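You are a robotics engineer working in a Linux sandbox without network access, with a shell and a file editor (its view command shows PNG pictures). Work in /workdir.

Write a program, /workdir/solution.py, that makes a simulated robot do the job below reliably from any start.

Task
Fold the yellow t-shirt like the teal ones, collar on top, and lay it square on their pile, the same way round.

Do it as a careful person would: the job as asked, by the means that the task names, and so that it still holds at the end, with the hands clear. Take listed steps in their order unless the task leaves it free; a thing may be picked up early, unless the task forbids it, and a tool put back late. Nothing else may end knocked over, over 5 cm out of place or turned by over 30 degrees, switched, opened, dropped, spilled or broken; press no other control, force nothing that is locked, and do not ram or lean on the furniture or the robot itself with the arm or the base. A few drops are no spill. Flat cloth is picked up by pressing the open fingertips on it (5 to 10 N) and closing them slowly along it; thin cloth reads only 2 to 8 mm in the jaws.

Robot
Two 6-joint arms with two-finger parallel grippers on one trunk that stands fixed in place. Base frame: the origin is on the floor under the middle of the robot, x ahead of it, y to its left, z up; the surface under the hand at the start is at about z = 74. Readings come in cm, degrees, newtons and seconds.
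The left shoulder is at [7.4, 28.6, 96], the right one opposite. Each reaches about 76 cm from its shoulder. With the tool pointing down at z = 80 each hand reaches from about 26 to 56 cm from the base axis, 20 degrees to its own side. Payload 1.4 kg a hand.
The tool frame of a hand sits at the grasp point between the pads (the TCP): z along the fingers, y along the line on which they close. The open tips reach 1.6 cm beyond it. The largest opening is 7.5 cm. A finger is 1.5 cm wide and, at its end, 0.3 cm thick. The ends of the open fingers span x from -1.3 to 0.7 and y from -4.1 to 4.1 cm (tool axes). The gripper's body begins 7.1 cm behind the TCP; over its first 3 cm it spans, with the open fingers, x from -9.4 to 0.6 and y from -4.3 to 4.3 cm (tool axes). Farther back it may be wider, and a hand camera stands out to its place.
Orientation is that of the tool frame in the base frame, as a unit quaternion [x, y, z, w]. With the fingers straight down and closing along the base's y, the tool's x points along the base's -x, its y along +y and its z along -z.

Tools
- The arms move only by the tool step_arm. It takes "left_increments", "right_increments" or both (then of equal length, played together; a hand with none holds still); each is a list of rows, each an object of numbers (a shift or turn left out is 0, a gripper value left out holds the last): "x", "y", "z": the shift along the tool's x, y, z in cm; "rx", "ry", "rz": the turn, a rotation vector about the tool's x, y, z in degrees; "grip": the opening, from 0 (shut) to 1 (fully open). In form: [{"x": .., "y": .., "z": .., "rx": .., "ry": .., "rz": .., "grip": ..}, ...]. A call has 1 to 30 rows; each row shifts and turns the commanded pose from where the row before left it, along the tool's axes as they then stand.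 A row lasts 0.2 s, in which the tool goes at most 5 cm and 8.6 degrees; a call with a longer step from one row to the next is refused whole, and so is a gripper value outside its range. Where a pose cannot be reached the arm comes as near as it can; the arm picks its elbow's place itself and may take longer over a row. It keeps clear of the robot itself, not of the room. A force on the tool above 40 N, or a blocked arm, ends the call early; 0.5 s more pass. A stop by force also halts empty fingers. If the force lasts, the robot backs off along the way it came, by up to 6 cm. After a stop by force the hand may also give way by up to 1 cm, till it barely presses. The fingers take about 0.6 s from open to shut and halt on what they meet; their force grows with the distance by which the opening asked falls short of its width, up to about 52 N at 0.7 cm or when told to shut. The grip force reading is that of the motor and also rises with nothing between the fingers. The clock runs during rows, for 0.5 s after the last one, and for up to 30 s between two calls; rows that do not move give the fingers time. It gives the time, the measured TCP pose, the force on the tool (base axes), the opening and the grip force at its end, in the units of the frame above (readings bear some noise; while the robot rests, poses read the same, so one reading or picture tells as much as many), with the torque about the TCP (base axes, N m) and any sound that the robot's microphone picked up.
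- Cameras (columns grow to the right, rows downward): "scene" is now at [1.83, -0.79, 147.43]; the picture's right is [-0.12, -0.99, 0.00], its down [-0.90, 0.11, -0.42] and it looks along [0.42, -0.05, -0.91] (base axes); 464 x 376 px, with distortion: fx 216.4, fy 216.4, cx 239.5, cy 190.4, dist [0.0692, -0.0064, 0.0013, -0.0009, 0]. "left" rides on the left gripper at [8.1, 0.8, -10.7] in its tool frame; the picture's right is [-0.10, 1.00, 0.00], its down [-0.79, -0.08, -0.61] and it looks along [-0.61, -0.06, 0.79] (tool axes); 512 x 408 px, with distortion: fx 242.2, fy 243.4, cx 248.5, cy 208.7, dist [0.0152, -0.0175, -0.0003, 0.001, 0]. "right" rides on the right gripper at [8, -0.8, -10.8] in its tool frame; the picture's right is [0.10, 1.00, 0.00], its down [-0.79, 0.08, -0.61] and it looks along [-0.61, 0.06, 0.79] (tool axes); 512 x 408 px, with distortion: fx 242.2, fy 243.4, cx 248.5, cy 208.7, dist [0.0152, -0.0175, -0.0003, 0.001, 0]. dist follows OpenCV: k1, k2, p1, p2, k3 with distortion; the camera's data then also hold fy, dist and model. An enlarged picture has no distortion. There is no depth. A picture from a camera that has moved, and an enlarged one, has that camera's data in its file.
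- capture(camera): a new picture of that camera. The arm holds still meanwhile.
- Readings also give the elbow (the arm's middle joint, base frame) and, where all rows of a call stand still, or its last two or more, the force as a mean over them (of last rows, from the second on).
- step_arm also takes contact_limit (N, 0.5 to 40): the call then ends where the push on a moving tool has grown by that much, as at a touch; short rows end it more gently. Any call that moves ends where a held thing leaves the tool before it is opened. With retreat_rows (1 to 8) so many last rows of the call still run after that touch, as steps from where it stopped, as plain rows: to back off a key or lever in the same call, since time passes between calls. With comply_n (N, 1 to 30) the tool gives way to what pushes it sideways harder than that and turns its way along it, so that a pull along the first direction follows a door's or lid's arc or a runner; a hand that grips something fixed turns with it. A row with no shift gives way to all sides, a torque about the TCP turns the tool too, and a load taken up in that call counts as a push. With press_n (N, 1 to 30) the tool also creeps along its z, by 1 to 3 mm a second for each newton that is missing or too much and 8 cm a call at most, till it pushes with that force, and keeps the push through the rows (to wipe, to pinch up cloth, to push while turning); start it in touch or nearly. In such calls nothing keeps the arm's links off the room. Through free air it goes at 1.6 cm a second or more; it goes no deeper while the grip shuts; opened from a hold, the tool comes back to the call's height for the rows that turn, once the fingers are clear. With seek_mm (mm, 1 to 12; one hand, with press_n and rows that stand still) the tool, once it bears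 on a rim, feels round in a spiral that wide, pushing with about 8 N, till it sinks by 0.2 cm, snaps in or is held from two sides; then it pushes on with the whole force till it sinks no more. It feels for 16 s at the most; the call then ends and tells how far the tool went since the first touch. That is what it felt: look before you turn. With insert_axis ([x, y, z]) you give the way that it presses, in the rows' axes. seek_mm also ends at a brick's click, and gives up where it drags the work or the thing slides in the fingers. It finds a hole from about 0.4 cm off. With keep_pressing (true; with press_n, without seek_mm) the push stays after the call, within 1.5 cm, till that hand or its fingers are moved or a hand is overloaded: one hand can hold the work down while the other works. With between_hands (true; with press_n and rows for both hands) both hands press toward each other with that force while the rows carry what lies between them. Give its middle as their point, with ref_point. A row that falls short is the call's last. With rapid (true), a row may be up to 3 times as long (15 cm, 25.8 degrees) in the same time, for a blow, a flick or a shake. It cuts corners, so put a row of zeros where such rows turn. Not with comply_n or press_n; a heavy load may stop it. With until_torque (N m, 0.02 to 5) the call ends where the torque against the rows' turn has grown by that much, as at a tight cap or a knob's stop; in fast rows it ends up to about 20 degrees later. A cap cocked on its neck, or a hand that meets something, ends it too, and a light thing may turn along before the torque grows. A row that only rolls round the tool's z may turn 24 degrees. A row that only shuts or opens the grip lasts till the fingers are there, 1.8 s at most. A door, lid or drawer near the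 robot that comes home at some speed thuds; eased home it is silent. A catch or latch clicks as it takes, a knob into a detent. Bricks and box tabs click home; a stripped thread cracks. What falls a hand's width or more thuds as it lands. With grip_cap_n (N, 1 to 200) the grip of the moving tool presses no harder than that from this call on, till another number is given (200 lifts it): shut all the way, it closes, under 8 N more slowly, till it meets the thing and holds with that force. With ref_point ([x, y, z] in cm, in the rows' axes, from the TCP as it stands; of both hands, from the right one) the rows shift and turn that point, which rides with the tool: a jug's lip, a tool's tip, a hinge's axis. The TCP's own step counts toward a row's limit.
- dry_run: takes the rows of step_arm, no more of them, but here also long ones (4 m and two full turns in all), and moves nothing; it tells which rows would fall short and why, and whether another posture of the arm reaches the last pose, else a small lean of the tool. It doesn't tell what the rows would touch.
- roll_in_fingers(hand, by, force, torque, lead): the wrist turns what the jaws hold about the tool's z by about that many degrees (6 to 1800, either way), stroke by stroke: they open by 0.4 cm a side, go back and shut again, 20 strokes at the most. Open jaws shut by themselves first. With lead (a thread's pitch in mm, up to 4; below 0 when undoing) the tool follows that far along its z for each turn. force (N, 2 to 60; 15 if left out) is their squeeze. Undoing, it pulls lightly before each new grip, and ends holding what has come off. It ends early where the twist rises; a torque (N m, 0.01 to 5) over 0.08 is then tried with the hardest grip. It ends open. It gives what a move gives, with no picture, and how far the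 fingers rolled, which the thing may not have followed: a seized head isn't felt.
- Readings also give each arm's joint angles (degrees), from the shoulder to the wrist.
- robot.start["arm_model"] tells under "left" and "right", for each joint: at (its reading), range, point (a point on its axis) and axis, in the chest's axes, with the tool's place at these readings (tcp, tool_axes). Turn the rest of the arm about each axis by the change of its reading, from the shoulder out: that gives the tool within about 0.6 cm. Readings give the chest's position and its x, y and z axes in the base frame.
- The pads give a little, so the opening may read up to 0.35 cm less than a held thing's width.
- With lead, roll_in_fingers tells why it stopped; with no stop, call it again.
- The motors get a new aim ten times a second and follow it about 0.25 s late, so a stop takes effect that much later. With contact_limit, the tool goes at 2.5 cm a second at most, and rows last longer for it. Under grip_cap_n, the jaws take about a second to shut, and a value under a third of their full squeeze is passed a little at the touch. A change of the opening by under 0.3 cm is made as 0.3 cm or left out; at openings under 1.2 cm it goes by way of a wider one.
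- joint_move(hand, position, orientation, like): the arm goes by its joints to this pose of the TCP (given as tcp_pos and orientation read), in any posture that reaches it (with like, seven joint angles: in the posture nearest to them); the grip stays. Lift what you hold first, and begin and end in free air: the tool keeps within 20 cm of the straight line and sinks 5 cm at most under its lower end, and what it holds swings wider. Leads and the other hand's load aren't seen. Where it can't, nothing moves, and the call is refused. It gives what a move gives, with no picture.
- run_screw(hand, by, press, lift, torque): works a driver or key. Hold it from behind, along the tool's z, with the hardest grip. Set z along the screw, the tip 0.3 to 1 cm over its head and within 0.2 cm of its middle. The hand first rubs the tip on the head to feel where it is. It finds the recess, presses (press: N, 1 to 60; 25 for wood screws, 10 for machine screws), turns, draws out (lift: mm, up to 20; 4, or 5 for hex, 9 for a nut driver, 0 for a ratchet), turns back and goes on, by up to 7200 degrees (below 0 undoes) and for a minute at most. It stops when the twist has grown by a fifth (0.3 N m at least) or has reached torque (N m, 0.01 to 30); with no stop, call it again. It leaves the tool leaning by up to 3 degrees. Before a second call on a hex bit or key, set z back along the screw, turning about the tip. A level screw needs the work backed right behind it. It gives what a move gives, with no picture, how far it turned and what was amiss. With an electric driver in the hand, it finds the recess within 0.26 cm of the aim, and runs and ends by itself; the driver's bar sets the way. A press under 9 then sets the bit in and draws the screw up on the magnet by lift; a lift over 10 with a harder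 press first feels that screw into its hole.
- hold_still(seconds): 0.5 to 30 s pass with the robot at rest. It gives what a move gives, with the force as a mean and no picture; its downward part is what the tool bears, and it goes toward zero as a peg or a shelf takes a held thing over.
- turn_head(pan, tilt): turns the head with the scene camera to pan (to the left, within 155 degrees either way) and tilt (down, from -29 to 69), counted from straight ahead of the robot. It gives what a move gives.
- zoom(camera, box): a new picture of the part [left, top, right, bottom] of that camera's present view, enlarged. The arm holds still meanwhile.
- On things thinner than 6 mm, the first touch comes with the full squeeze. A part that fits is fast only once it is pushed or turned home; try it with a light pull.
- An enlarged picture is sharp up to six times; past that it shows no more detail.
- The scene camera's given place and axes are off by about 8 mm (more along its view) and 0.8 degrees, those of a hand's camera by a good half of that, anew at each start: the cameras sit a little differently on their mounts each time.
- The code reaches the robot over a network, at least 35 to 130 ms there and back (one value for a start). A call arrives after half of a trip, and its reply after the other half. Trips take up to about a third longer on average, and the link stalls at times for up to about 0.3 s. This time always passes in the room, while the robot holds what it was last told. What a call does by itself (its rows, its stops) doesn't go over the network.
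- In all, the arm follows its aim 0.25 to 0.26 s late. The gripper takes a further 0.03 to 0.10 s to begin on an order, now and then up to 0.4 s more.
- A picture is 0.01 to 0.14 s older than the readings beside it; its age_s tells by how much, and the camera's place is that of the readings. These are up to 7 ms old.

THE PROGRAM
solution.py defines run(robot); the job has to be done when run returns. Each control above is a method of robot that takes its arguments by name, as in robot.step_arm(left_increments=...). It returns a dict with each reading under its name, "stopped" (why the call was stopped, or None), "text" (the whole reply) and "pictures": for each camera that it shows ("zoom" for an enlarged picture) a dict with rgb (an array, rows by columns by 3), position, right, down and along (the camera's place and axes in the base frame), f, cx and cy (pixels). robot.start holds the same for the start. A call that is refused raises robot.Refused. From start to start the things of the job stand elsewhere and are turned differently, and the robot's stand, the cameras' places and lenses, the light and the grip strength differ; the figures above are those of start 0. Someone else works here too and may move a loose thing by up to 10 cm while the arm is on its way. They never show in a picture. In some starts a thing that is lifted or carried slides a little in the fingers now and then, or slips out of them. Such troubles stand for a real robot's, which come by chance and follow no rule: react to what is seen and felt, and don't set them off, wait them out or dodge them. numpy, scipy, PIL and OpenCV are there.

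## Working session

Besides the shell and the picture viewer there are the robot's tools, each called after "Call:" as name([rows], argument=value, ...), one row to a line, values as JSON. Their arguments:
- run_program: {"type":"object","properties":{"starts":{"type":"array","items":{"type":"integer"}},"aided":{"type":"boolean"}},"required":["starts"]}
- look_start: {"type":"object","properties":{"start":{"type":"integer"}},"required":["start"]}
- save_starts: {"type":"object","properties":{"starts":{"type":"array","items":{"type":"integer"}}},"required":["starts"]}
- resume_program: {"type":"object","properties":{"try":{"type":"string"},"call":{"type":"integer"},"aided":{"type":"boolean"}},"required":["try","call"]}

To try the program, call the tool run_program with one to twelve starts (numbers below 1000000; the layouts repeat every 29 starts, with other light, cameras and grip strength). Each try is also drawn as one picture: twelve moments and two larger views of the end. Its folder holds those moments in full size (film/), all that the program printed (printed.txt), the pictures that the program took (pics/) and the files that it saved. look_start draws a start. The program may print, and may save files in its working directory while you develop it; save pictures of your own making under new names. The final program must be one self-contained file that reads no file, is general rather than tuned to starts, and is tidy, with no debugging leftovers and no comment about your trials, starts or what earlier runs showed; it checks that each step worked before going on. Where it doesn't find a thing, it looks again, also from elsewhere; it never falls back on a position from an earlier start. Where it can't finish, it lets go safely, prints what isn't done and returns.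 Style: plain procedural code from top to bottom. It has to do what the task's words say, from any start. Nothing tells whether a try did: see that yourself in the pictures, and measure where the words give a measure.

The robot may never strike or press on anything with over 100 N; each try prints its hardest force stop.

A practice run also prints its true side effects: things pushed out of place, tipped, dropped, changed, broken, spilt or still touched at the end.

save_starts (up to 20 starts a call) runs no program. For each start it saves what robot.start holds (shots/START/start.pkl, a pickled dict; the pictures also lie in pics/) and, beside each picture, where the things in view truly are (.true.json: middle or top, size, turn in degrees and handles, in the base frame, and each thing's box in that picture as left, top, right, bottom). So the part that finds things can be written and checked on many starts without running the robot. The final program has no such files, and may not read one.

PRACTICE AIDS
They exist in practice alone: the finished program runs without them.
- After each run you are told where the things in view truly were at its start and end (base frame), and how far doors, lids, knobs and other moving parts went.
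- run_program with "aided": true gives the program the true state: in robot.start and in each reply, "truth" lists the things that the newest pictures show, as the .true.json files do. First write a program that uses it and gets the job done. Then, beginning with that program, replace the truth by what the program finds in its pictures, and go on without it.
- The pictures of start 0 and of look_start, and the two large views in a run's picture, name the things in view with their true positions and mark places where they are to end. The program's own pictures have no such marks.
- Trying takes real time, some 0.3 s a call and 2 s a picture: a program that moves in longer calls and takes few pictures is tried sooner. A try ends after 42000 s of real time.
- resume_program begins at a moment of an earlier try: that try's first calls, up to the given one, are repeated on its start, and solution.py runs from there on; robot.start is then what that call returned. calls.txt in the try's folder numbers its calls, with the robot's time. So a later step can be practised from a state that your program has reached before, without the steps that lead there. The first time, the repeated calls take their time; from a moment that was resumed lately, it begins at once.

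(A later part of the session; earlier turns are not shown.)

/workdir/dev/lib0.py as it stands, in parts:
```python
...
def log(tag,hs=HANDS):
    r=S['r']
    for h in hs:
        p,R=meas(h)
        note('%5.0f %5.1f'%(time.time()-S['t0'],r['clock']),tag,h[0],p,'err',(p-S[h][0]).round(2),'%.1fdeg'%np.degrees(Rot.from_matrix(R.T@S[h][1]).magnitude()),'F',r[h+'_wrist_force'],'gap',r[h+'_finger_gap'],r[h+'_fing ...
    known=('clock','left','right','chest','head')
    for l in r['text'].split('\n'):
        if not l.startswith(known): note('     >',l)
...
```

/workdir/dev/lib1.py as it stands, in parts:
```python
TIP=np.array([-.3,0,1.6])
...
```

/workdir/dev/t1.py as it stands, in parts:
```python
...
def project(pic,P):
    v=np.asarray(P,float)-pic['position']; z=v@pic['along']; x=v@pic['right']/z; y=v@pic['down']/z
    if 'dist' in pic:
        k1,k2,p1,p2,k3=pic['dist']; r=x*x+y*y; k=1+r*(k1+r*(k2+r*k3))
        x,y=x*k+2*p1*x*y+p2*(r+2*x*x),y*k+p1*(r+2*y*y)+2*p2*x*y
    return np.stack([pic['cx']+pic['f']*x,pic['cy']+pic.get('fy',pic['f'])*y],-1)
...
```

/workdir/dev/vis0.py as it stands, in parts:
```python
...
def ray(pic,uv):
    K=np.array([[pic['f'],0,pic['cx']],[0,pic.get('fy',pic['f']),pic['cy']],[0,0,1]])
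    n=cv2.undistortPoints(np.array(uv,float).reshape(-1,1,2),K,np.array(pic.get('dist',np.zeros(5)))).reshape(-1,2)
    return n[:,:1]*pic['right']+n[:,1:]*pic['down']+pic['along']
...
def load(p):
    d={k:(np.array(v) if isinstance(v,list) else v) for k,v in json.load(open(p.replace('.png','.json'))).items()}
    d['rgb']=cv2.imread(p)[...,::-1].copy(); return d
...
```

View /workdir/pics/a.png

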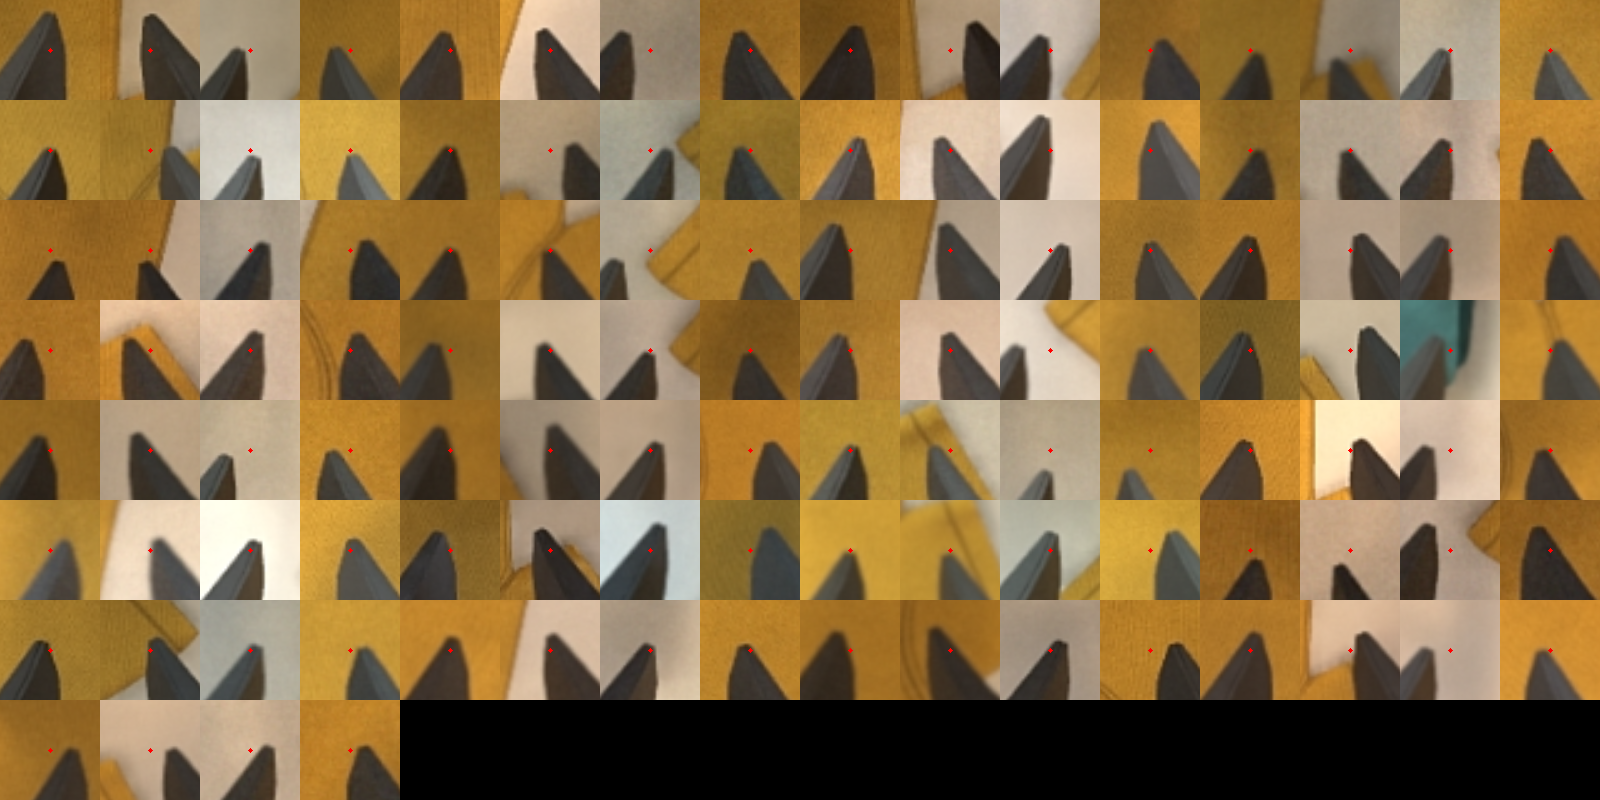

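```bash
cd /workdir && cat > dev/per.py <<'E'
from scipy import ndimage, optimize
CELL=0.2
MAP_X,MAP_Y=np.meshgrid(np.arange(8,88,CELL),np.arange(-85,55,CELL),indexing='ij')
def classes(rgb):
    hsv=cv2.cvtColor(cv2.GaussianBlur(rgb,(0,0),0.8),cv2.COLOR_RGB2HSV).astype(int)
    h,s,v=hsv[...,0],hsv[...,1],hsv[...,2]
    yellow=(h>=11)&(h<=32)&(s>138)&(v>35)
    teal=(h>=65)&(h<=105)&(s>70)&(v>25)
    pale=~yellow&~teal&(v>95)
    return dict(yellow=yellow,teal=teal,pale=pale)
def on_map(pic,mask,z):
    uv=project(pic,np.stack([MAP_X,MAP_Y,np.full_like(MAP_X,z)],-1)).astype('f4')
    return cv2.remap(mask.astype('f4'),uv[...,0],uv[...,1],cv2.INTER_LINEAR)>0.5
def blob(mask):
    lab,n=ndimage.label(ndimage.binary_opening(mask,iterations=2))
    if not n: return mask&False
    return ndimage.binary_fill_holes(lab==1+np.argmax(np.bincount(lab.ravel())[1:]))
def points(mask): return np.c_[MAP_X[mask],MAP_Y[mask]]
def field(mask): return (ndimage.distance_transform_edt(~mask)-ndimage.distance_transform_edt(mask))*CELL
def sample(grid,P): return ndimage.map_coordinates(grid,[(P[...,0]-MAP_X[0,0])/CELL,(P[...,1]-MAP_Y[0,0])/CELL],order=1,mode='nearest')
def tip_shift(pic,p,R,gap):
    red=np.log(cv2.GaussianBlur(pic['rgb'][...,0].astype('f4'),(0,0),0.8)+10)+0.4*classes(pic['rgb'])['yellow'].astype('f4')
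    score=0
    for s in(-1,1):
        u,v=project(pic,p+R@[0.6,s*(gap/2+.15),1.6])
        wedge=np.zeros((41,61),'u1'); cv2.fillPoly(wedge,[np.array([[30-2*s,10],[30-5*s,22],[30-4*s,40],[30+20*s,40],[30+2*s,10]])],1)
        k=np.ones((7,7),'u1'); outer=cv2.dilate(wedge,k)-wedge; inner=wedge-cv2.erode(wedge,k)
        w=np.exp(-np.arange(41)/14)[:,None]; outer=outer*w; inner=inner*w
        patch=cv2.getRectSubPix(red,(61+50,41+50),(u,v+10))
        score=score+ndimage.maximum_filter(cv2.matchTemplate(patch,(outer/outer.sum()-inner/inner.sum()).astype('f4'),cv2.TM_CCORR),3)
    score=cv2.GaussianBlur(score,(0,0),1.5)
    dv,du=np.array(np.unravel_index(np.argmax(score),score.shape))-25
    depth=(p+R@TIP-pic['position'])@pic['along']
    return -R.T@(du*pic['right']+dv*pic['down'])*depth/pic['f'],score.max()
def rim(pic,colour):
    c=classes(pic['rgb']); m=ndimage.binary_opening(c[colour],iterations=2)
    lab,n=ndimage.label(m); m=(np.bincount(lab.ravel())>1500)[lab]&m
    pale=ndimage.binary_opening(c['pale'],iterations=3)
    edge=m&~ndimage.binary_erosion(m,border_value=1)&ndimage.binary_dilation(pale,iterations=5)
    v,u=np.nonzero(edge); return np.c_[u,v][::3]
def finger_mask(pic,p,R,gap):
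    m=np.zeros(pic['rgb'].shape[:2],'u1'); g=gap/2
    for s in(-1,1):
        P=np.array([[1,s*(g-.4),1.9],[1,s*(g+.7),1.9],[-1,s*(g-.4),1.9],[-5,s*(g-.4),-5],[0,s*(g-.5),-5],[0,s*(g+4),-5],[-5,s*(g+4),-5]])
        cv2.fillConvexPoly(m,cv2.convexHull(project(pic,p+P@R.T).astype('i4')),1)
    m[int(project(pic,p+R@[0,0,-4.5])[1]):]=1
    return m>0
def register(pic,p,R,gap,sdf,z,colour='yellow',guess=(0,0)):
    uv=rim(pic,colour); uv=uv[~finger_mask(pic,p,R,gap)[uv[:,1],uv[:,0]]]
    d=ray(pic,uv); tip=p+R@TIP; arm=pic['position']-tip
    def hits(x,d):
        Q=Rot.from_rotvec(np.radians(x[3:])).as_matrix(); c=tip+x[:3]+Q@arm; e=d@Q.T
        return c+e*((z-c[2])/np.minimum(e[:,2:],-.05))
    r=np.linalg.norm(hits(np.zeros(6),d)-tip,axis=1); d=d[r<28]; r=r[r<28]
    sig=.15+.015*r
    def res(x):
        e=sample(sdf,hits(x,d))/sig
        return np.r_[.5*np.sign(e)*np.sqrt(np.log1p((e/sc)**2))*sc,(x-x0)/[1.5,1.5,.5,3,3,3]]
    x=x0=np.r_[guess,0,0,0,0]
    for sc in(8,3,1.5): x=optimize.least_squares(res,x,diff_step=None,x_scale=[1,1,1,4,4,4],max_nfev=25).x
    H=hits(x,d); e=np.abs(sample(sdf,H))
    return x,np.mean(e<2*sig),H
E
cat > dev/t4.py <<'E'
for f in('lib0','kin','vis0','lib1','per'): exec(open(f'dev/{f}.py').read())
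def toolpose(s,h,pic):
    d=pickle.load(open(f'shots/{s}/start.pkl','rb')); c=d['pictures'][h]; R=Rot.from_quat(d[h+'_orientation']).as_matrix()
    A=lambda c: np.c_[c['right'],c['down'],c['along']]
    Q=A(pic)@A(c).T@R
    return pic['position']-Q@R.T@(c['position']-d[h+'_tcp_pos']),Q
ims=[]
for run,s,zm,hs,gap in [('009_start12',12,12,[16,17],3),('009_start12',12,32,[35,36,37],3),('009_start12',12,51,[55,56],3.5),('009_start19',19,12,[16,17],3),('009_start19',19,32,[36,37],3),('009_start19',19,52,[56,57],3.5),('007_start21',21,12,[16,17,8,9],3),('007_start16',16,12,[16,17],3)]:
    z=74.3 if gap==3 else 74.7
    sc=load(f'runs/{run}/pics/{zm:03d}_zoom.png'); m=blob(on_map(sc,classes(sc['rgb'])['yellow'],z)); sdf=field(m)
    for i in hs:
        for f in glob.glob(f'runs/{run}/pics/{i:03d}_*t.png'):
            h=f.split('_')[-1][:-4]; pic=load(f); p,R=toolpose(s,h,pic)
            sh,q=tip_shift(pic,p,R,gap); pic['position']=pic['position']+R@sh
            t=time.time(); x,fit,H=register(pic,p,R,gap,sdf,z)
            Q=Rot.from_rotvec(np.radians(x[3:])).as_matrix()
            print(run,i,h,sh.round(2),'%.2f'%q,x.round(2),'tool rot',(R.T@x[3:]).round(1),'fit %.2f'%fit,len(H),'%.2fs'%(time.time()-t))
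            im=pic['rgb'].copy(); tip=p+R@TIP
            fm=finger_mask(pic,p,R,gap); im[fm^ndimage.binary_erosion(fm)]=(0,255,0)
            for sg in(-1,1): cv2.circle(im,tuple(project(pic,p+R@[.6,sg*(gap/2+.15),1.6]).astype(int).tolist()),2,(255,0,0),-1)
            p2=dict(pic,position=tip+x[:3]+Q@(pic['position']-tip),**{k:Q@pic[k] for k in('right','down','along')})
            B=points(m&~ndimage.binary_erosion(m))
            for u in project(p2,np.c_[B,B[:,0]*0+z]): cv2.circle(im,(int(u[0]),int(u[1])),1,(0,0,255),-1)
            ims.append(cv2.resize(im,(360,287)))
while len(ims)%5: ims.append(ims[0]*0)
cv2.imwrite('pics/a.png',np.vstack([np.hstack(ims[i:i+5]) for i in range(0,len(ims),5)])[...,::-1])
E
python3 dev/t4.py
```

```text
009_start12 16 left [0.09 0.56 0.11] 1.06 [ 0.44 -0.22  0.06  1.99 -1.12 -0.4 ] tool rot [-1.1 -2.   0.4] fit 1.00 108 0.03s
009_start12 17 right [-0.05 -0.06 -0.04] 1.07 [ 1.47 -1.31 -0.52  1.47  0.24 -4.33] tool rot [-1.5 -0.1  4.3] fit 1.00 118 0.03s
009_start12 36 left [0.04 0.56 0.07] 1.11 [ 0.75 -0.01 -0.21  0.76  0.71 -2.2 ] tool rot [-0.7  0.8  2.2] fit 0.98 108 0.05s
009_start12 37 right [-0.06 -0.12 -0.04] 1.25 [ 0.61 -0.06  0.02  2.01  0.69 -4.26] tool rot [-1.4  1.6  4.3] fit 1.00 162 0.06s
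009_start12 55 left [0.   0.49 0.04] 1.00 [ 0.41 -0.74  0.04  2.76 -1.83 -0.71] tool rot [-1.6  2.5  1.6] fit 0.89 85 0.05s
009_start12 56 right [-0.01 -0.12 -0.  ] 1.20 [ 0.19 -0.23 -0.22 -1.64  4.12 -2.4 ] tool rot [-2.7  1.2  4.1] fit 0.99 67 0.02s
009_start19 16 left [ 0.11 -0.11  0.08] 1.16 [ 1.16 -1.89 -0.29  0.62  1.51 -3.22] tool rot [-1.3  1.   3.2] fit 1.00 162 0.03s
009_start19 17 right [0.28 0.4  0.19] 0.75 [ 0.71 -1.04 -0.27  0.87 -0.47 -1.94] tool rot [0.9 0.5 1.9] fit 1.00 135 0.02s
009_start19 36 left [ 0.05 -0.06  0.04] 0.86 [ 1.64 -0.5  -0.69  1.1  -2.12 -1.87] tool rot [1.  2.1 1.9] fit 1.00 120 0.05s
009_start19 37 right [0.29 0.47 0.19] 1.13 [ 1.36 -2.16  0.07 -1.38 -1.15 -2.18] tool rot [ 0.5 -1.7  2.2] fit 1.00 171 0.04s
009_start19 56 left [ 0.06 -0.12  0.04] 1.10 [ 1.43 -1.71 -0.35  4.25  0.03 -4.89] tool rot [2.9 4.2 4. ] fit 1.00 41 0.03s
009_start19 57 right [0.28 0.4  0.19] 1.30 [ 2.58  7.76 -2.98 16.82 -2.04  5.79] tool rot [ -3.1 -17.   -4.8] fit 0.69 160 0.05s
007_start21 16 left [-0.07  0.18 -0.04] 1.14 [ 1.22  0.96  0.21 -1.26 -2.78 -2.52] tool rot [ 2.6 -1.7  2.5] fit 1.00 101 0.04s
007_start21 17 right [-0.17 -0.23 -0.11] 1.29 [ 0.91  0.54  0.    0.8   1.22 -2.07] tool rot [-1.   1.   2.1] fit 0.98 129 0.03s
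007_start21 8 left [-0.12  0.23 -0.07] 1.40 [ 0.8   1.36  0.41 -0.93  0.4   0.31] tool rot [ 0.9 -0.3 -0.6] fit 1.00 181 0.03s
007_start21 9 right [-0.27 -0.28 -0.19] 1.35 [ 1.02  0.71  0.07  2.56  0.33 -2.08] tool rot [-1.5 -1.4  2.6] fit 1.00 146 0.03s
007_start16 16 left [0.02 0.25 0.04] 1.17 [ 0.71  0.16  0.3   0.45  0.11 -0.71] tool rot [-0.5 -0.1  0.7] fit 1.00 87 0.03s
007_start16 17 right [0.45 0.57 0.3 ] 1.16 [-0.03 -0.01  0.18  0.57 -0.17 -0.45] tool rot [-0.5 -0.2  0.5] fit 1.00 112 0.02s
```

View /workdir/pics/a.png

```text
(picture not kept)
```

```bash
cd /workdir; ls; ls dev runs; cat dev/lib0.py dev/lib1.py
```

```text
dev
pics
runs
shots
solution.py
start0
summ.py
dev:
e1.py
e2.py
e3.py
e4.py
kin.py
lib0.py
lib1.py
mk.sh
per.py
sheet.py
t1.py
t2.py
t3.py
t4.py
vis0.py

runs:
002_start1
004_start0
005_start0
006_start12
006_start19
006_start27
007_start16
007_start21
008_start19
009_start12
009_start19
import numpy as np, time, cv2, pickle
np.set_printoptions(suppress=True)
from scipy.spatial.transform import Rotation as Rot
HANDS=('left','right')
DOWN=np.diag([-1.,1.,-1.])
S={}
class Abort(Exception): pass
def note(*a):
    with open('log.txt','a') as f: print(*a,file=f)
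def rz(a): return Rot.from_euler('z',a,degrees=True).as_matrix()
def unit(a): return np.array([np.cos(np.radians(a)),np.sin(np.radians(a)),0.])
def tool(yaw=0,lean=0,toward=0):
    return Rot.from_rotvec(np.radians(lean)*unit(toward-90)).as_matrix()@rz(yaw)@DOWN
def meas(h):
    r=S['r']; return np.array(r[h+'_tcp_pos'],float),Rot.from_quat(r[h+'_orientation']).as_matrix()
def sync(*hs):
    for h in hs or HANDS: S[h]=meas(h)
def init(robot):
    S['robot']=robot; S['r']=robot.start; S['t0']=time.time()
    if 'left_tcp_pos' not in S['r']: S['r']=robot.hold_still(seconds=0.5)
    sync()
def log(tag,hs=HANDS):
    r=S['r']
    for h in hs:
        p,R=meas(h)
        note('%5.0f %5.1f'%(time.time()-S['t0'],r['clock']),tag,h[0],p,'err',(p-S[h][0]).round(2),'%.1fdeg'%np.degrees(Rot.from_matrix(R.T@S[h][1]).magnitude()),'F',r[h+'_wrist_force'],'gap',r[h+'_finger_gap'],r[h+'_finger_force'],r['stopped'] or '')
    known=('clock','left','right','chest','head')
    for l in r['text'].split('\n'):
        if not l.startswith(known): note('     >',l)
def play(paths,tag='',**kw):
    n=len(next(iter(paths.values())))
    for i in range(0,n,30):
        a={}
        for h,path in paths.items():
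            p,R=S[h]; rows=[]
            for q,Q,g in path[i:i+30]:
                d=R.T@(q-p); w=np.degrees(Rot.from_matrix(R.T@Q).as_rotvec())
                row=dict(zip(('x','y','z','rx','ry','rz'),map(float,[*d,*w])))
                if g is not None: row['grip']=float(g)
                rows.append(row); p,R=np.array(q,float),Q
            a[h+'_increments']=rows; S[h]=(p,R)
        S['r']=S['robot'].step_arm(**a,**kw)
        log(tag,list(paths))
        if S['r']['stopped']:
            sync(*paths)
            if 'contact_limit' in kw: return False
            raise Abort(S['r']['stopped'])
        for h in paths:
            (p,R),(q,Q)=S[h],meas(h)
            if 'press_n' in kw:
                S[h]=(p+R[:,2]*((q-p)@R[:,2]+max(0,S['r'][h+'_wrist_force'][2])/14),R); continue
            e=np.linalg.norm(p-q); w=np.degrees(Rot.from_matrix(R.T@Q).magnitude())
            if e>1.5 or w>5: raise Abort('short')
            if tag=='move' and (e>.45 or w>.8): sync(h)
    return True
def seg(a,b,n,g=None):
    w=Rot.from_matrix(a[1].T@b[1]).as_rotvec()
    return [(a[0]+(np.array(b[0])-a[0])*t,a[1]@Rot.from_rotvec(w*t).as_matrix(),g) for t in np.arange(1,n+1)/n]
def move(goals,step=4.,grip=None,tag='move',**kw):
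    goals={h:(np.array(g[0],float),S[h][1] if g[1] is None else g[1]) for h,g in goals.items()}
    n=max(max(np.linalg.norm(g[0]-S[h][0])/step,np.degrees(Rot.from_matrix(S[h][1].T@g[1]).magnitude())/8.3) for h,g in goals.items())
    n=max(1,int(np.ceil(n)))
    return play({h:seg(S[h],g,n,grip) for h,g in goals.items()},tag,**kw)
def shift(hs,d,**kw): return move({h:(S[h][0]+d,None) for h in hs},**kw)
def grip(hs,vals,**kw): return play({h:[(*S[h],g) for g in vals] for h in hs},'grip',**kw)
def zoom(box): return S['robot'].zoom(camera='scene',box=box)
def cap(c): return S['robot'].capture(camera=c)
def truth():
    for t in S['r'].get('truth',[]):
        if 'yellow' in t['name']: note('   truth',{k:v for k,v in t.items() if k not in('name','corners')}); return t
TIP=np.array([-.3,0,1.6])
def at(tip,R): return (np.array(tip,float)-R@TIP,R)
def tipof(pose): return pose[0]+pose[1]@TIP
def view(c,half=25):
    pic=S['scene']; P=np.array([[c[0]+a,c[1]+b,75] for a in(-half,half) for b in(-half,half)]); uv=project(pic,P)
    lo=np.maximum(uv.min(0),0); hi=np.minimum(uv.max(0),[464,376])
    return zoom([int(lo[0]),int(lo[1]),int(hi[0]),int(hi[1])])['pictures']['zoom']
def rows_of(h,path):
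    p,R=S[h]; rows=[]
    for q,Q,*g in path:
        d=R.T@(q-p); w=np.degrees(Rot.from_matrix(R.T@Q).as_rotvec())
        rows.append(dict(zip(('x','y','z','rx','ry','rz'),map(float,[*d,*w])))); p,R=q,Q
    return rows
def dry(paths,tag=''):
    note('dry',tag,S['robot'].dry_run(**{h+'_increments':rows_of(h,p) for h,p in paths.items()})['text'])
def pinch(hs,opening,creep,force=7,still=5):
    grip(hs,[None]*still,press_n=force)
    for h in hs: cap(h)
    n=int((opening-1)/.65); f=[(1-1/opening)*i/n for i in range(1,n+1)]
    play({h:[(S[h][0]+creep[h]*t*1.3,S[h][1],opening*(1-t)/7.5) for t in f]+[(S[h][0]+creep[h]*f[-1]*1.3,S[h][1],0)] for h in hs},'close',press_n=force)
    for h in hs: cap(h)
def slerp(A,B,t): return A@Rot.from_rotvec(Rot.from_matrix(A.T@B).as_rotvec()*t).as_matrix()
def arc(h,end,R1,height,n):
    a=tipof(S[h]); R0=S[h][1]; out=[]
    for t in np.arange(1,n+1)/n:
        s=.35*t+.65*(1-np.cos(np.pi*t))/2
        p=a+(end-a)*s; p[2]=a[2]+(end[2]-a[2])*t**3+height*np.sin(np.pi*t)
        out.append((*at(p,slerp(R0,R1,t)),None))
    return out
```

```bash
cd /workdir; cat dev/kin.py dev/vis0.py dev/e3.py dev/per.py dev/t4.py; nproc; free -g
```

```text
def joints(h,p,R):
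    s=1 if h=='left' else -1
    W=np.asarray(p,float)-R@[4.41,0,16.64]
    B=np.array([6,30.*s,96]); v=W-B
    az=np.degrees(np.arctan2(v[1],v[0])); e=unit(az); n=unit(az+90)
    z=R[:,2]; d=z-n*(z@n); d/=np.linalg.norm(d)
    lean=np.degrees(np.arctan2(d@e,-d[2]))
    P=W-7.39*d; Sh=B+2*e; r=(P-Sh)@e; hh=P[2]-96; D=np.hypot(r,hh)
    L1,L2=26.4,25.22
    a=np.degrees(np.arccos(np.clip((L1*L1+D*D-L2*L2)/(2*L1*D),-1,1)))
    b=np.degrees(np.arccos(np.clip((L2*L2+D*D-L1*L1)/(2*L2*D),-1,1)))
    el=np.degrees(np.arctan2(hh,r))
    j2=90-el-a; j3=103.75-(el-b)-j2; j4=180-lean-j2-j3
    j5=90+s*np.degrees(np.arcsin(z@n))
    f=np.cross(d,n); g=np.cross(-z,f)
    j6=s*np.degrees(np.arctan2(-R[:,0]@g,-R[:,0]@f))
    E=Sh+L1*(e*np.sin(np.radians(j2))+np.array([0,0,np.cos(np.radians(j2))]))
    return np.array([-s*az,j2,j3,j4,j5,j6]),L1+L2-D,(Sh,E,P,W)
import json,glob
def project(pic,P):
    v=np.asarray(P,float)-pic['position']; z=np.maximum(v@pic['along'],1e-3); x=v@pic['right']/z; y=v@pic['down']/z
    if 'dist' in pic:
        k1,k2,p1,p2,k3=pic['dist']; r=np.minimum(x*x+y*y,3); k=1+r*(k1+r*(k2+r*k3))
        x,y=x*k+2*p1*x*y+p2*(r+2*x*x),y*k+p1*(r+2*y*y)+2*p2*x*y
    return np.stack([pic['cx']+pic['f']*x,pic['cy']+pic.get('fy',pic['f'])*y],-1)
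def ray(pic,uv):
    K=np.array([[pic['f'],0,pic['cx']],[0,pic.get('fy',pic['f']),pic['cy']],[0,0,1]])
    n=cv2.undistortPoints(np.array(uv,float).reshape(-1,1,2),K,np.array(pic.get('dist',np.zeros(5)))).reshape(-1,2)
    return n[:,:1]*pic['right']+n[:,1:]*pic['down']+pic['along']
def onz(pic,uv,z):
    d=ray(pic,uv); return pic['position']+d*((z-pic['position'][2])/d[:,2:])
def load(p):
    d={k:(np.array(v) if isinstance(v,list) else v) for k,v in json.load(open(p.replace('.png','.json'))).items()}
    d['rgb']=cv2.imread(p)[...,::-1].copy(); return d
def top(pic,x0,x1,y0,y1,z=74.3,s=10,grid=5):
    X,Y=np.meshgrid(x1-np.arange(int((x1-x0)*s))/s,y1-np.arange(int((y1-y0)*s))/s,indexing='ij')
    uv=project(pic,np.stack([X,Y,X*0+z],-1)).astype('f4')
    im=cv2.remap(pic['rgb'],uv[...,0],uv[...,1],cv2.INTER_CUBIC)
    if grid:
        for x in range(int(np.ceil(x0/grid))*grid,int(x1)+1,grid):
            r=min(int((x1-x)*s),im.shape[0]-1); im[r,::4]=(0,0,255); cv2.putText(im,str(x),(0,r),0,.35,(255,0,0))
        for y in range(int(np.ceil(y0/grid))*grid,int(y1)+1,grid):
            c=min(int((y1-y)*s),im.shape[1]-1); im[::4,c]=(0,0,255); cv2.putText(im,str(y),(c,10),0,.35,(255,0,0))
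    return im
UP=np.array([0,0,1.])
def frame():
    t=truth(); c=np.array(t['own_corners'])[:,:2]; o=(c[0]+c[1])/2; u=np.array(t['neck'][:2])-o
    return o,np.degrees(np.arctan2(u[1],u[0]))
def FF(o,ang): return lambda u,v,z: np.array([o[0],o[1],z])+unit(ang)*u+unit(ang+90)*v
def away():
    move({'left':([33,29,88],tool(0)),'right':([33,-29,88],tool(0))},step=4.9); view([46,0],27); return truth()
def slide(o,ang,o1):
    d=o1+[20,0]-o-unit(ang)[:2]*20
    u=20+8*d[0]/np.linalg.norm(d)
    sg={'left':1,'right':-1}
    pose=lambda o,a,h,z: at(FF(o,a)(u,12*sg[h],z),tool(a-sg[h]*40,15,a-sg[h]*40))
    move({h:pose(o,ang,h,75.2) for h in HANDS},grip=.4,step=4.9)
    grip(HANDS,[None]*4,press_n=7); p0={h:S[h][0]-pose(o,ang,h,75)[0] for h in HANDS}
    n=int(np.linalg.norm(d)/1.3)+2
    play({h:[(pose(o+(o1-o)*t,ang*(1-t),h,75)[0]+p0[h],pose(o,ang*(1-t),h,75)[1],None) for t in np.arange(1,n+1)/n*1.05] for h in HANDS},'slide',press_n=3)
    cap('left');cap('right')
    shift(HANDS,UP*4)
def sidefold(o,ang,s,var):
    F=lambda u,v,z: FF(o,ang)(u,v*s,z)
    T=lambda yaw,lean=0,tw=0: tool(ang+s*yaw,lean,ang+s*tw)
    far,near=('left','right') if s>0 else ('right','left')
    op=3; bite=2.2
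    c=np.array([28.0,22.5]); nrm=np.array([.53,-.85])
    g=c+nrm*(bite-op/2)
    P={far:dict(tip=F(*g,75),R=T(32),creep=(F(*nrm,0)-F(0,0,0))*op/2,end=F(g[0]+.53*op/2,18.7-(g[1]-.85*op/2)+.8,75.8),R1=T([25,10][var],32,-10),H=9.5)}
    P[near]=dict(tip=F(2.2,15.1-bite+op/2,75),R=T([10,178][var]),creep=unit(ang-s*85)*op/2,end=F(2.3,6.2,75.6),R1=T([5,172][var],50,[97,90][var]),H=3.5)
    move({far:at(F(25,21,80),T(25)),near:at(F(4,8,82),T([10,160][var]))},grip=op/7.5,step=4.9)
    move({h:at(q['tip']-q['R'][:,2]*.3,q['R']) for h,q in P.items()})
    cap('left');cap('right')
    pinch(HANDS,op,{h:q['creep'] for h,q in P.items()})
    paths={h:arc(h,q['end'],q['R1'],q['H'],14) for h,q in P.items()}
    dry(paths)
    play(paths,'arc')
    cap('left');cap('right')
    d=unit(ang-s*90)
    play({h:[(S[h][0]+d*a+UP*b,S[h][1],g) for a,b,g in((0,0,.25),(.8,0,None),(1.6,0,None),(2.4,.3,None),(3,1.5,None),(3,4,None),(3,7,None))] for h in HANDS},'release')
def half(o,ang,var):
    F=FF(o,ang); sg={'left':1,'right':-1}
    op=3.5; bite=2.5
    R={h:tool(ang-90*sg[h],28,ang-90*sg[h]) for h in HANDS}
    move({h:at(F(bite-op/2,6.5*sg[h],79),R[h]) for h in HANDS},grip=op/7.5,step=4.9)
    move({h:at(F(bite-op/2,6.3*sg[h],74.6)-R[h][:,2]*1.5,R[h]) for h in HANDS})
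    cap('left');cap('right')
    pinch(HANDS,op,{h:unit(ang)*op/2 for h in HANDS},still=6)
    back=[10,6][var]
    way=np.array([(2.5,74.5),(20-back,92),(37-back,77.3)])
    paths={}
    for h in HANDS:
        a=tipof(S[h]); out=[]
        for t in np.arange(1,25)/24:
            u=np.interp(t,[0,.5,1],way[:,0]); z=74.5+2.8*t**3+17*(.5*np.sin(np.pi*t)+.5*(1-abs(2*t-1)))
            p=a+unit(ang)*(u-2.5); p[2]=z
            Q=Rot.from_rotvec(np.radians([8,20][var]*t)*unit(ang-90)).as_matrix()@R[h]
            out.append((*at(p,Q),None))
        paths[h]=out
    dry(paths)
    play({h:p[:12] for h,p in paths.items()},'half'); view([46,0],27); cap('left');cap('right'); truth()
    play({h:p[12:] for h,p in paths.items()},'half'); view([46,0],27); cap('left');cap('right')
    d=unit(ang)
    play({h:[(S[h][0]+d*a+UP*b,S[h][1],g) for a,b,g in((0,0,.3),(.8,0,None),(1.6,0,None),(2.4,.3,None),(2.4,1.5,None),(1,4,None),(-1,6,None))] for h in HANDS},'release')
def main(robot):
    init(robot); S['scene']=robot.start['pictures']['scene']
    o,ang=frame(); var=int(o[1]>0)
    move({'left':([30,38,92],tool(0)),'right':([30,-35,92],tool(0))},step=4.9); view(o+[20,0],28); cap('scene')
    slide(o,ang,np.array([25.5,0]))
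    away(); o,ang=frame()
    sidefold(o,ang,1,var)
    t=away(); c=np.array(t['own_corners'])[:,:2]; d=c[3]-c[0]
    ang=np.degrees(np.arctan2(d[1],d[0])+np.arctan2(7.95,30.6)); o=c[0]+unit(ang+90)[:2]*15.05
    sidefold(o,ang,-1,var)
    t=away(); o,ang=frame(); o=np.array(t['neck'][:2])-unit(ang)[:2]*38.2
    half(o,ang,var)
    away(); view([52,0],15)
def run(robot):
    try: main(robot)
    except Abort as e:
        print('abort',e); view([46,0],27); cap('left'); cap('right')
from scipy import ndimage, optimize
CELL=0.2
MAP_X,MAP_Y=np.meshgrid(np.arange(8,88,CELL),np.arange(-85,55,CELL),indexing='ij')
def classes(rgb):
    hsv=cv2.cvtColor(cv2.GaussianBlur(rgb,(0,0),0.8),cv2.COLOR_RGB2HSV).astype(int)
    h,s,v=hsv[...,0],hsv[...,1],hsv[...,2]
    yellow=(h>=11)&(h<=32)&(s>138)&(v>35)
    teal=(h>=65)&(h<=105)&(s>70)&(v>25)
    pale=~yellow&~teal&(v>95)
    return dict(yellow=yellow,teal=teal,pale=pale)
def on_map(pic,mask,z):
    uv=project(pic,np.stack([MAP_X,MAP_Y,np.full_like(MAP_X,z)],-1)).astype('f4')
    return cv2.remap(mask.astype('f4'),uv[...,0],uv[...,1],cv2.INTER_LINEAR)>0.5
def blob(mask):
    lab,n=ndimage.label(ndimage.binary_opening(mask,iterations=2))
    if not n: return mask&False
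    return ndimage.binary_fill_holes(lab==1+np.argmax(np.bincount(lab.ravel())[1:]))
def points(mask): return np.c_[MAP_X[mask],MAP_Y[mask]]
def field(mask): return (ndimage.distance_transform_edt(~mask)-ndimage.distance_transform_edt(mask))*CELL
def sample(grid,P): return ndimage.map_coordinates(grid,[(P[...,0]-MAP_X[0,0])/CELL,(P[...,1]-MAP_Y[0,0])/CELL],order=1,mode='nearest')
def tip_shift(pic,p,R,gap):
    red=np.log(cv2.GaussianBlur(pic['rgb'][...,0].astype('f4'),(0,0),0.8)+10)+0.4*classes(pic['rgb'])['yellow'].astype('f4')
    score=0
    for s in(-1,1):
        u,v=project(pic,p+R@[0.6,s*(gap/2+.15),1.6])
        wedge=np.zeros((41,61),'u1'); cv2.fillPoly(wedge,[np.array([[30-2*s,10],[30-5*s,22],[30-4*s,40],[30+20*s,40],[30+2*s,10]])],1)
        k=np.ones((7,7),'u1'); outer=cv2.dilate(wedge,k)-wedge; inner=wedge-cv2.erode(wedge,k)
        w=np.exp(-np.arange(41)/14)[:,None]; outer=outer*w; inner=inner*w
        patch=cv2.getRectSubPix(red,(61+50,41+50),(u,v+10))
        score=score+ndimage.maximum_filter(cv2.matchTemplate(patch,(outer/outer.sum()-inner/inner.sum()).astype('f4'),cv2.TM_CCORR),3)
    score=cv2.GaussianBlur(score,(0,0),1.5)
    dv,du=np.array(np.unravel_index(np.argmax(score),score.shape))-25
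    depth=(p+R@TIP-pic['position'])@pic['along']
    return -R.T@(du*pic['right']+dv*pic['down'])*depth/pic['f'],score.max()
def rim(pic,colour):
    c=classes(pic['rgb']); m=ndimage.binary_opening(c[colour],iterations=2)
    lab,n=ndimage.label(m); m=(np.bincount(lab.ravel())>1500)[lab]&m
    pale=ndimage.binary_opening(c['pale'],iterations=3)
    edge=m&~ndimage.binary_erosion(m,border_value=1)&ndimage.binary_dilation(pale,iterations=5)
    v,u=np.nonzero(edge); return np.c_[u,v][::3]
def finger_mask(pic,p,R,gap):
    m=np.zeros(pic['rgb'].shape[:2],'u1'); g=gap/2
    for s in(-1,1):
        P=np.array([[1,s*(g-.4),1.9],[1,s*(g+.7),1.9],[-1,s*(g-.4),1.9],[-5,s*(g-.4),-5],[0,s*(g-.5),-5],[0,s*(g+4),-5],[-5,s*(g+4),-5]])
        cv2.fillConvexPoly(m,cv2.convexHull(project(pic,p+P@R.T).astype('i4')),1)
    m[int(project(pic,p+R@[0,0,-4.5])[1]):]=1
    return m>0
def register(pic,p,R,gap,sdf,z,colour='yellow',guess=(0,0)):
    uv=rim(pic,colour); uv=uv[~finger_mask(pic,p,R,gap)[uv[:,1],uv[:,0]]]
    d=ray(pic,uv); tip=p+R@TIP; arm=pic['position']-tip
    def hits(x,d):
        Q=Rot.from_rotvec(np.radians(x[3:])).as_matrix(); c=tip+x[:3]+Q@arm; e=d@Q.T
        return c+e*((z-c[2])/np.minimum(e[:,2:],-.05))
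    r=np.linalg.norm(hits(np.zeros(6),d)-tip,axis=1); d=d[r<28]; r=r[r<28]
    sig=.15+.015*r
    def res(x):
        e=sample(sdf,hits(x,d))/sig
        return np.r_[.5*np.sign(e)*np.sqrt(np.log1p((e/sc)**2))*sc,(x-x0)/[1.5,1.5,.5,3,3,3]]
    x=x0=np.r_[guess,0,0,0,0]
    for sc in(8,3,1.5): x=optimize.least_squares(res,x,diff_step=None,x_scale=[1,1,1,4,4,4],max_nfev=25).x
    H=hits(x,d); e=np.abs(sample(sdf,H))
    return x,np.mean(e<2*sig),H
for f in('lib0','kin','vis0','lib1','per'): exec(open(f'dev/{f}.py').read())
def toolpose(s,h,pic):
    d=pickle.load(open(f'shots/{s}/start.pkl','rb')); c=d['pictures'][h]; R=Rot.from_quat(d[h+'_orientation']).as_matrix()
    A=lambda c: np.c_[c['right'],c['down'],c['along']]
    Q=A(pic)@A(c).T@R
    return pic['position']-Q@R.T@(c['position']-d[h+'_tcp_pos']),Q
ims=[]
for run,s,zm,hs,gap in [('009_start12',12,12,[16,17],3),('009_start12',12,32,[35,36,37],3),('009_start12',12,51,[55,56],3.5),('009_start19',19,12,[16,17],3),('009_start19',19,32,[36,37],3),('009_start19',19,52,[56,57],3.5),('007_start21',21,12,[16,17,8,9],3),('007_start16',16,12,[16,17],3)]:
    z=74.3 if gap==3 else 74.7
    sc=load(f'runs/{run}/pics/{zm:03d}_zoom.png'); m=blob(on_map(sc,classes(sc['rgb'])['yellow'],z)); sdf=field(m)
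    for i in hs:
        for f in glob.glob(f'runs/{run}/pics/{i:03d}_*t.png'):
            h=f.split('_')[-1][:-4]; pic=load(f); p,R=toolpose(s,h,pic)
            sh,q=tip_shift(pic,p,R,gap); pic['position']=pic['position']+R@sh
            t=time.time(); x,fit,H=register(pic,p,R,gap,sdf,z)
            Q=Rot.from_rotvec(np.radians(x[3:])).as_matrix()
            print(run,i,h,sh.round(2),'%.2f'%q,x.round(2),'tool rot',(R.T@x[3:]).round(1),'fit %.2f'%fit,len(H),'%.2fs'%(time.time()-t))
            im=pic['rgb'].copy(); tip=p+R@TIP
            fm=finger_mask(pic,p,R,gap); im[fm^ndimage.binary_erosion(fm)]=(0,255,0)
            for sg in(-1,1): cv2.circle(im,tuple(project(pic,p+R@[.6,sg*(gap/2+.15),1.6]).astype(int).tolist()),2,(255,0,0),-1)
            p2=dict(pic,position=tip+x[:3]+Q@(pic['position']-tip),**{k:Q@pic[k] for k in('right','down','along')})
            B=points(m&~ndimage.binary_erosion(m))
            for u in project(p2,np.c_[B,B[:,0]*0+z]): cv2.circle(im,(int(u[0]),int(u[1])),1,(0,0,255),-1)
            ims.append(cv2.resize(im,(360,287)))
while len(ims)%5: ims.append(ims[0]*0)
cv2.imwrite('pics/a.png',np.vstack([np.hstack(ims[i:i+5]) for i in range(0,len(ims),5)])[...,::-1])
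2
               total        used        free      shared  buff/cache   available
Mem:               3           0           3           0           0           3
Swap:              0           0           0
```

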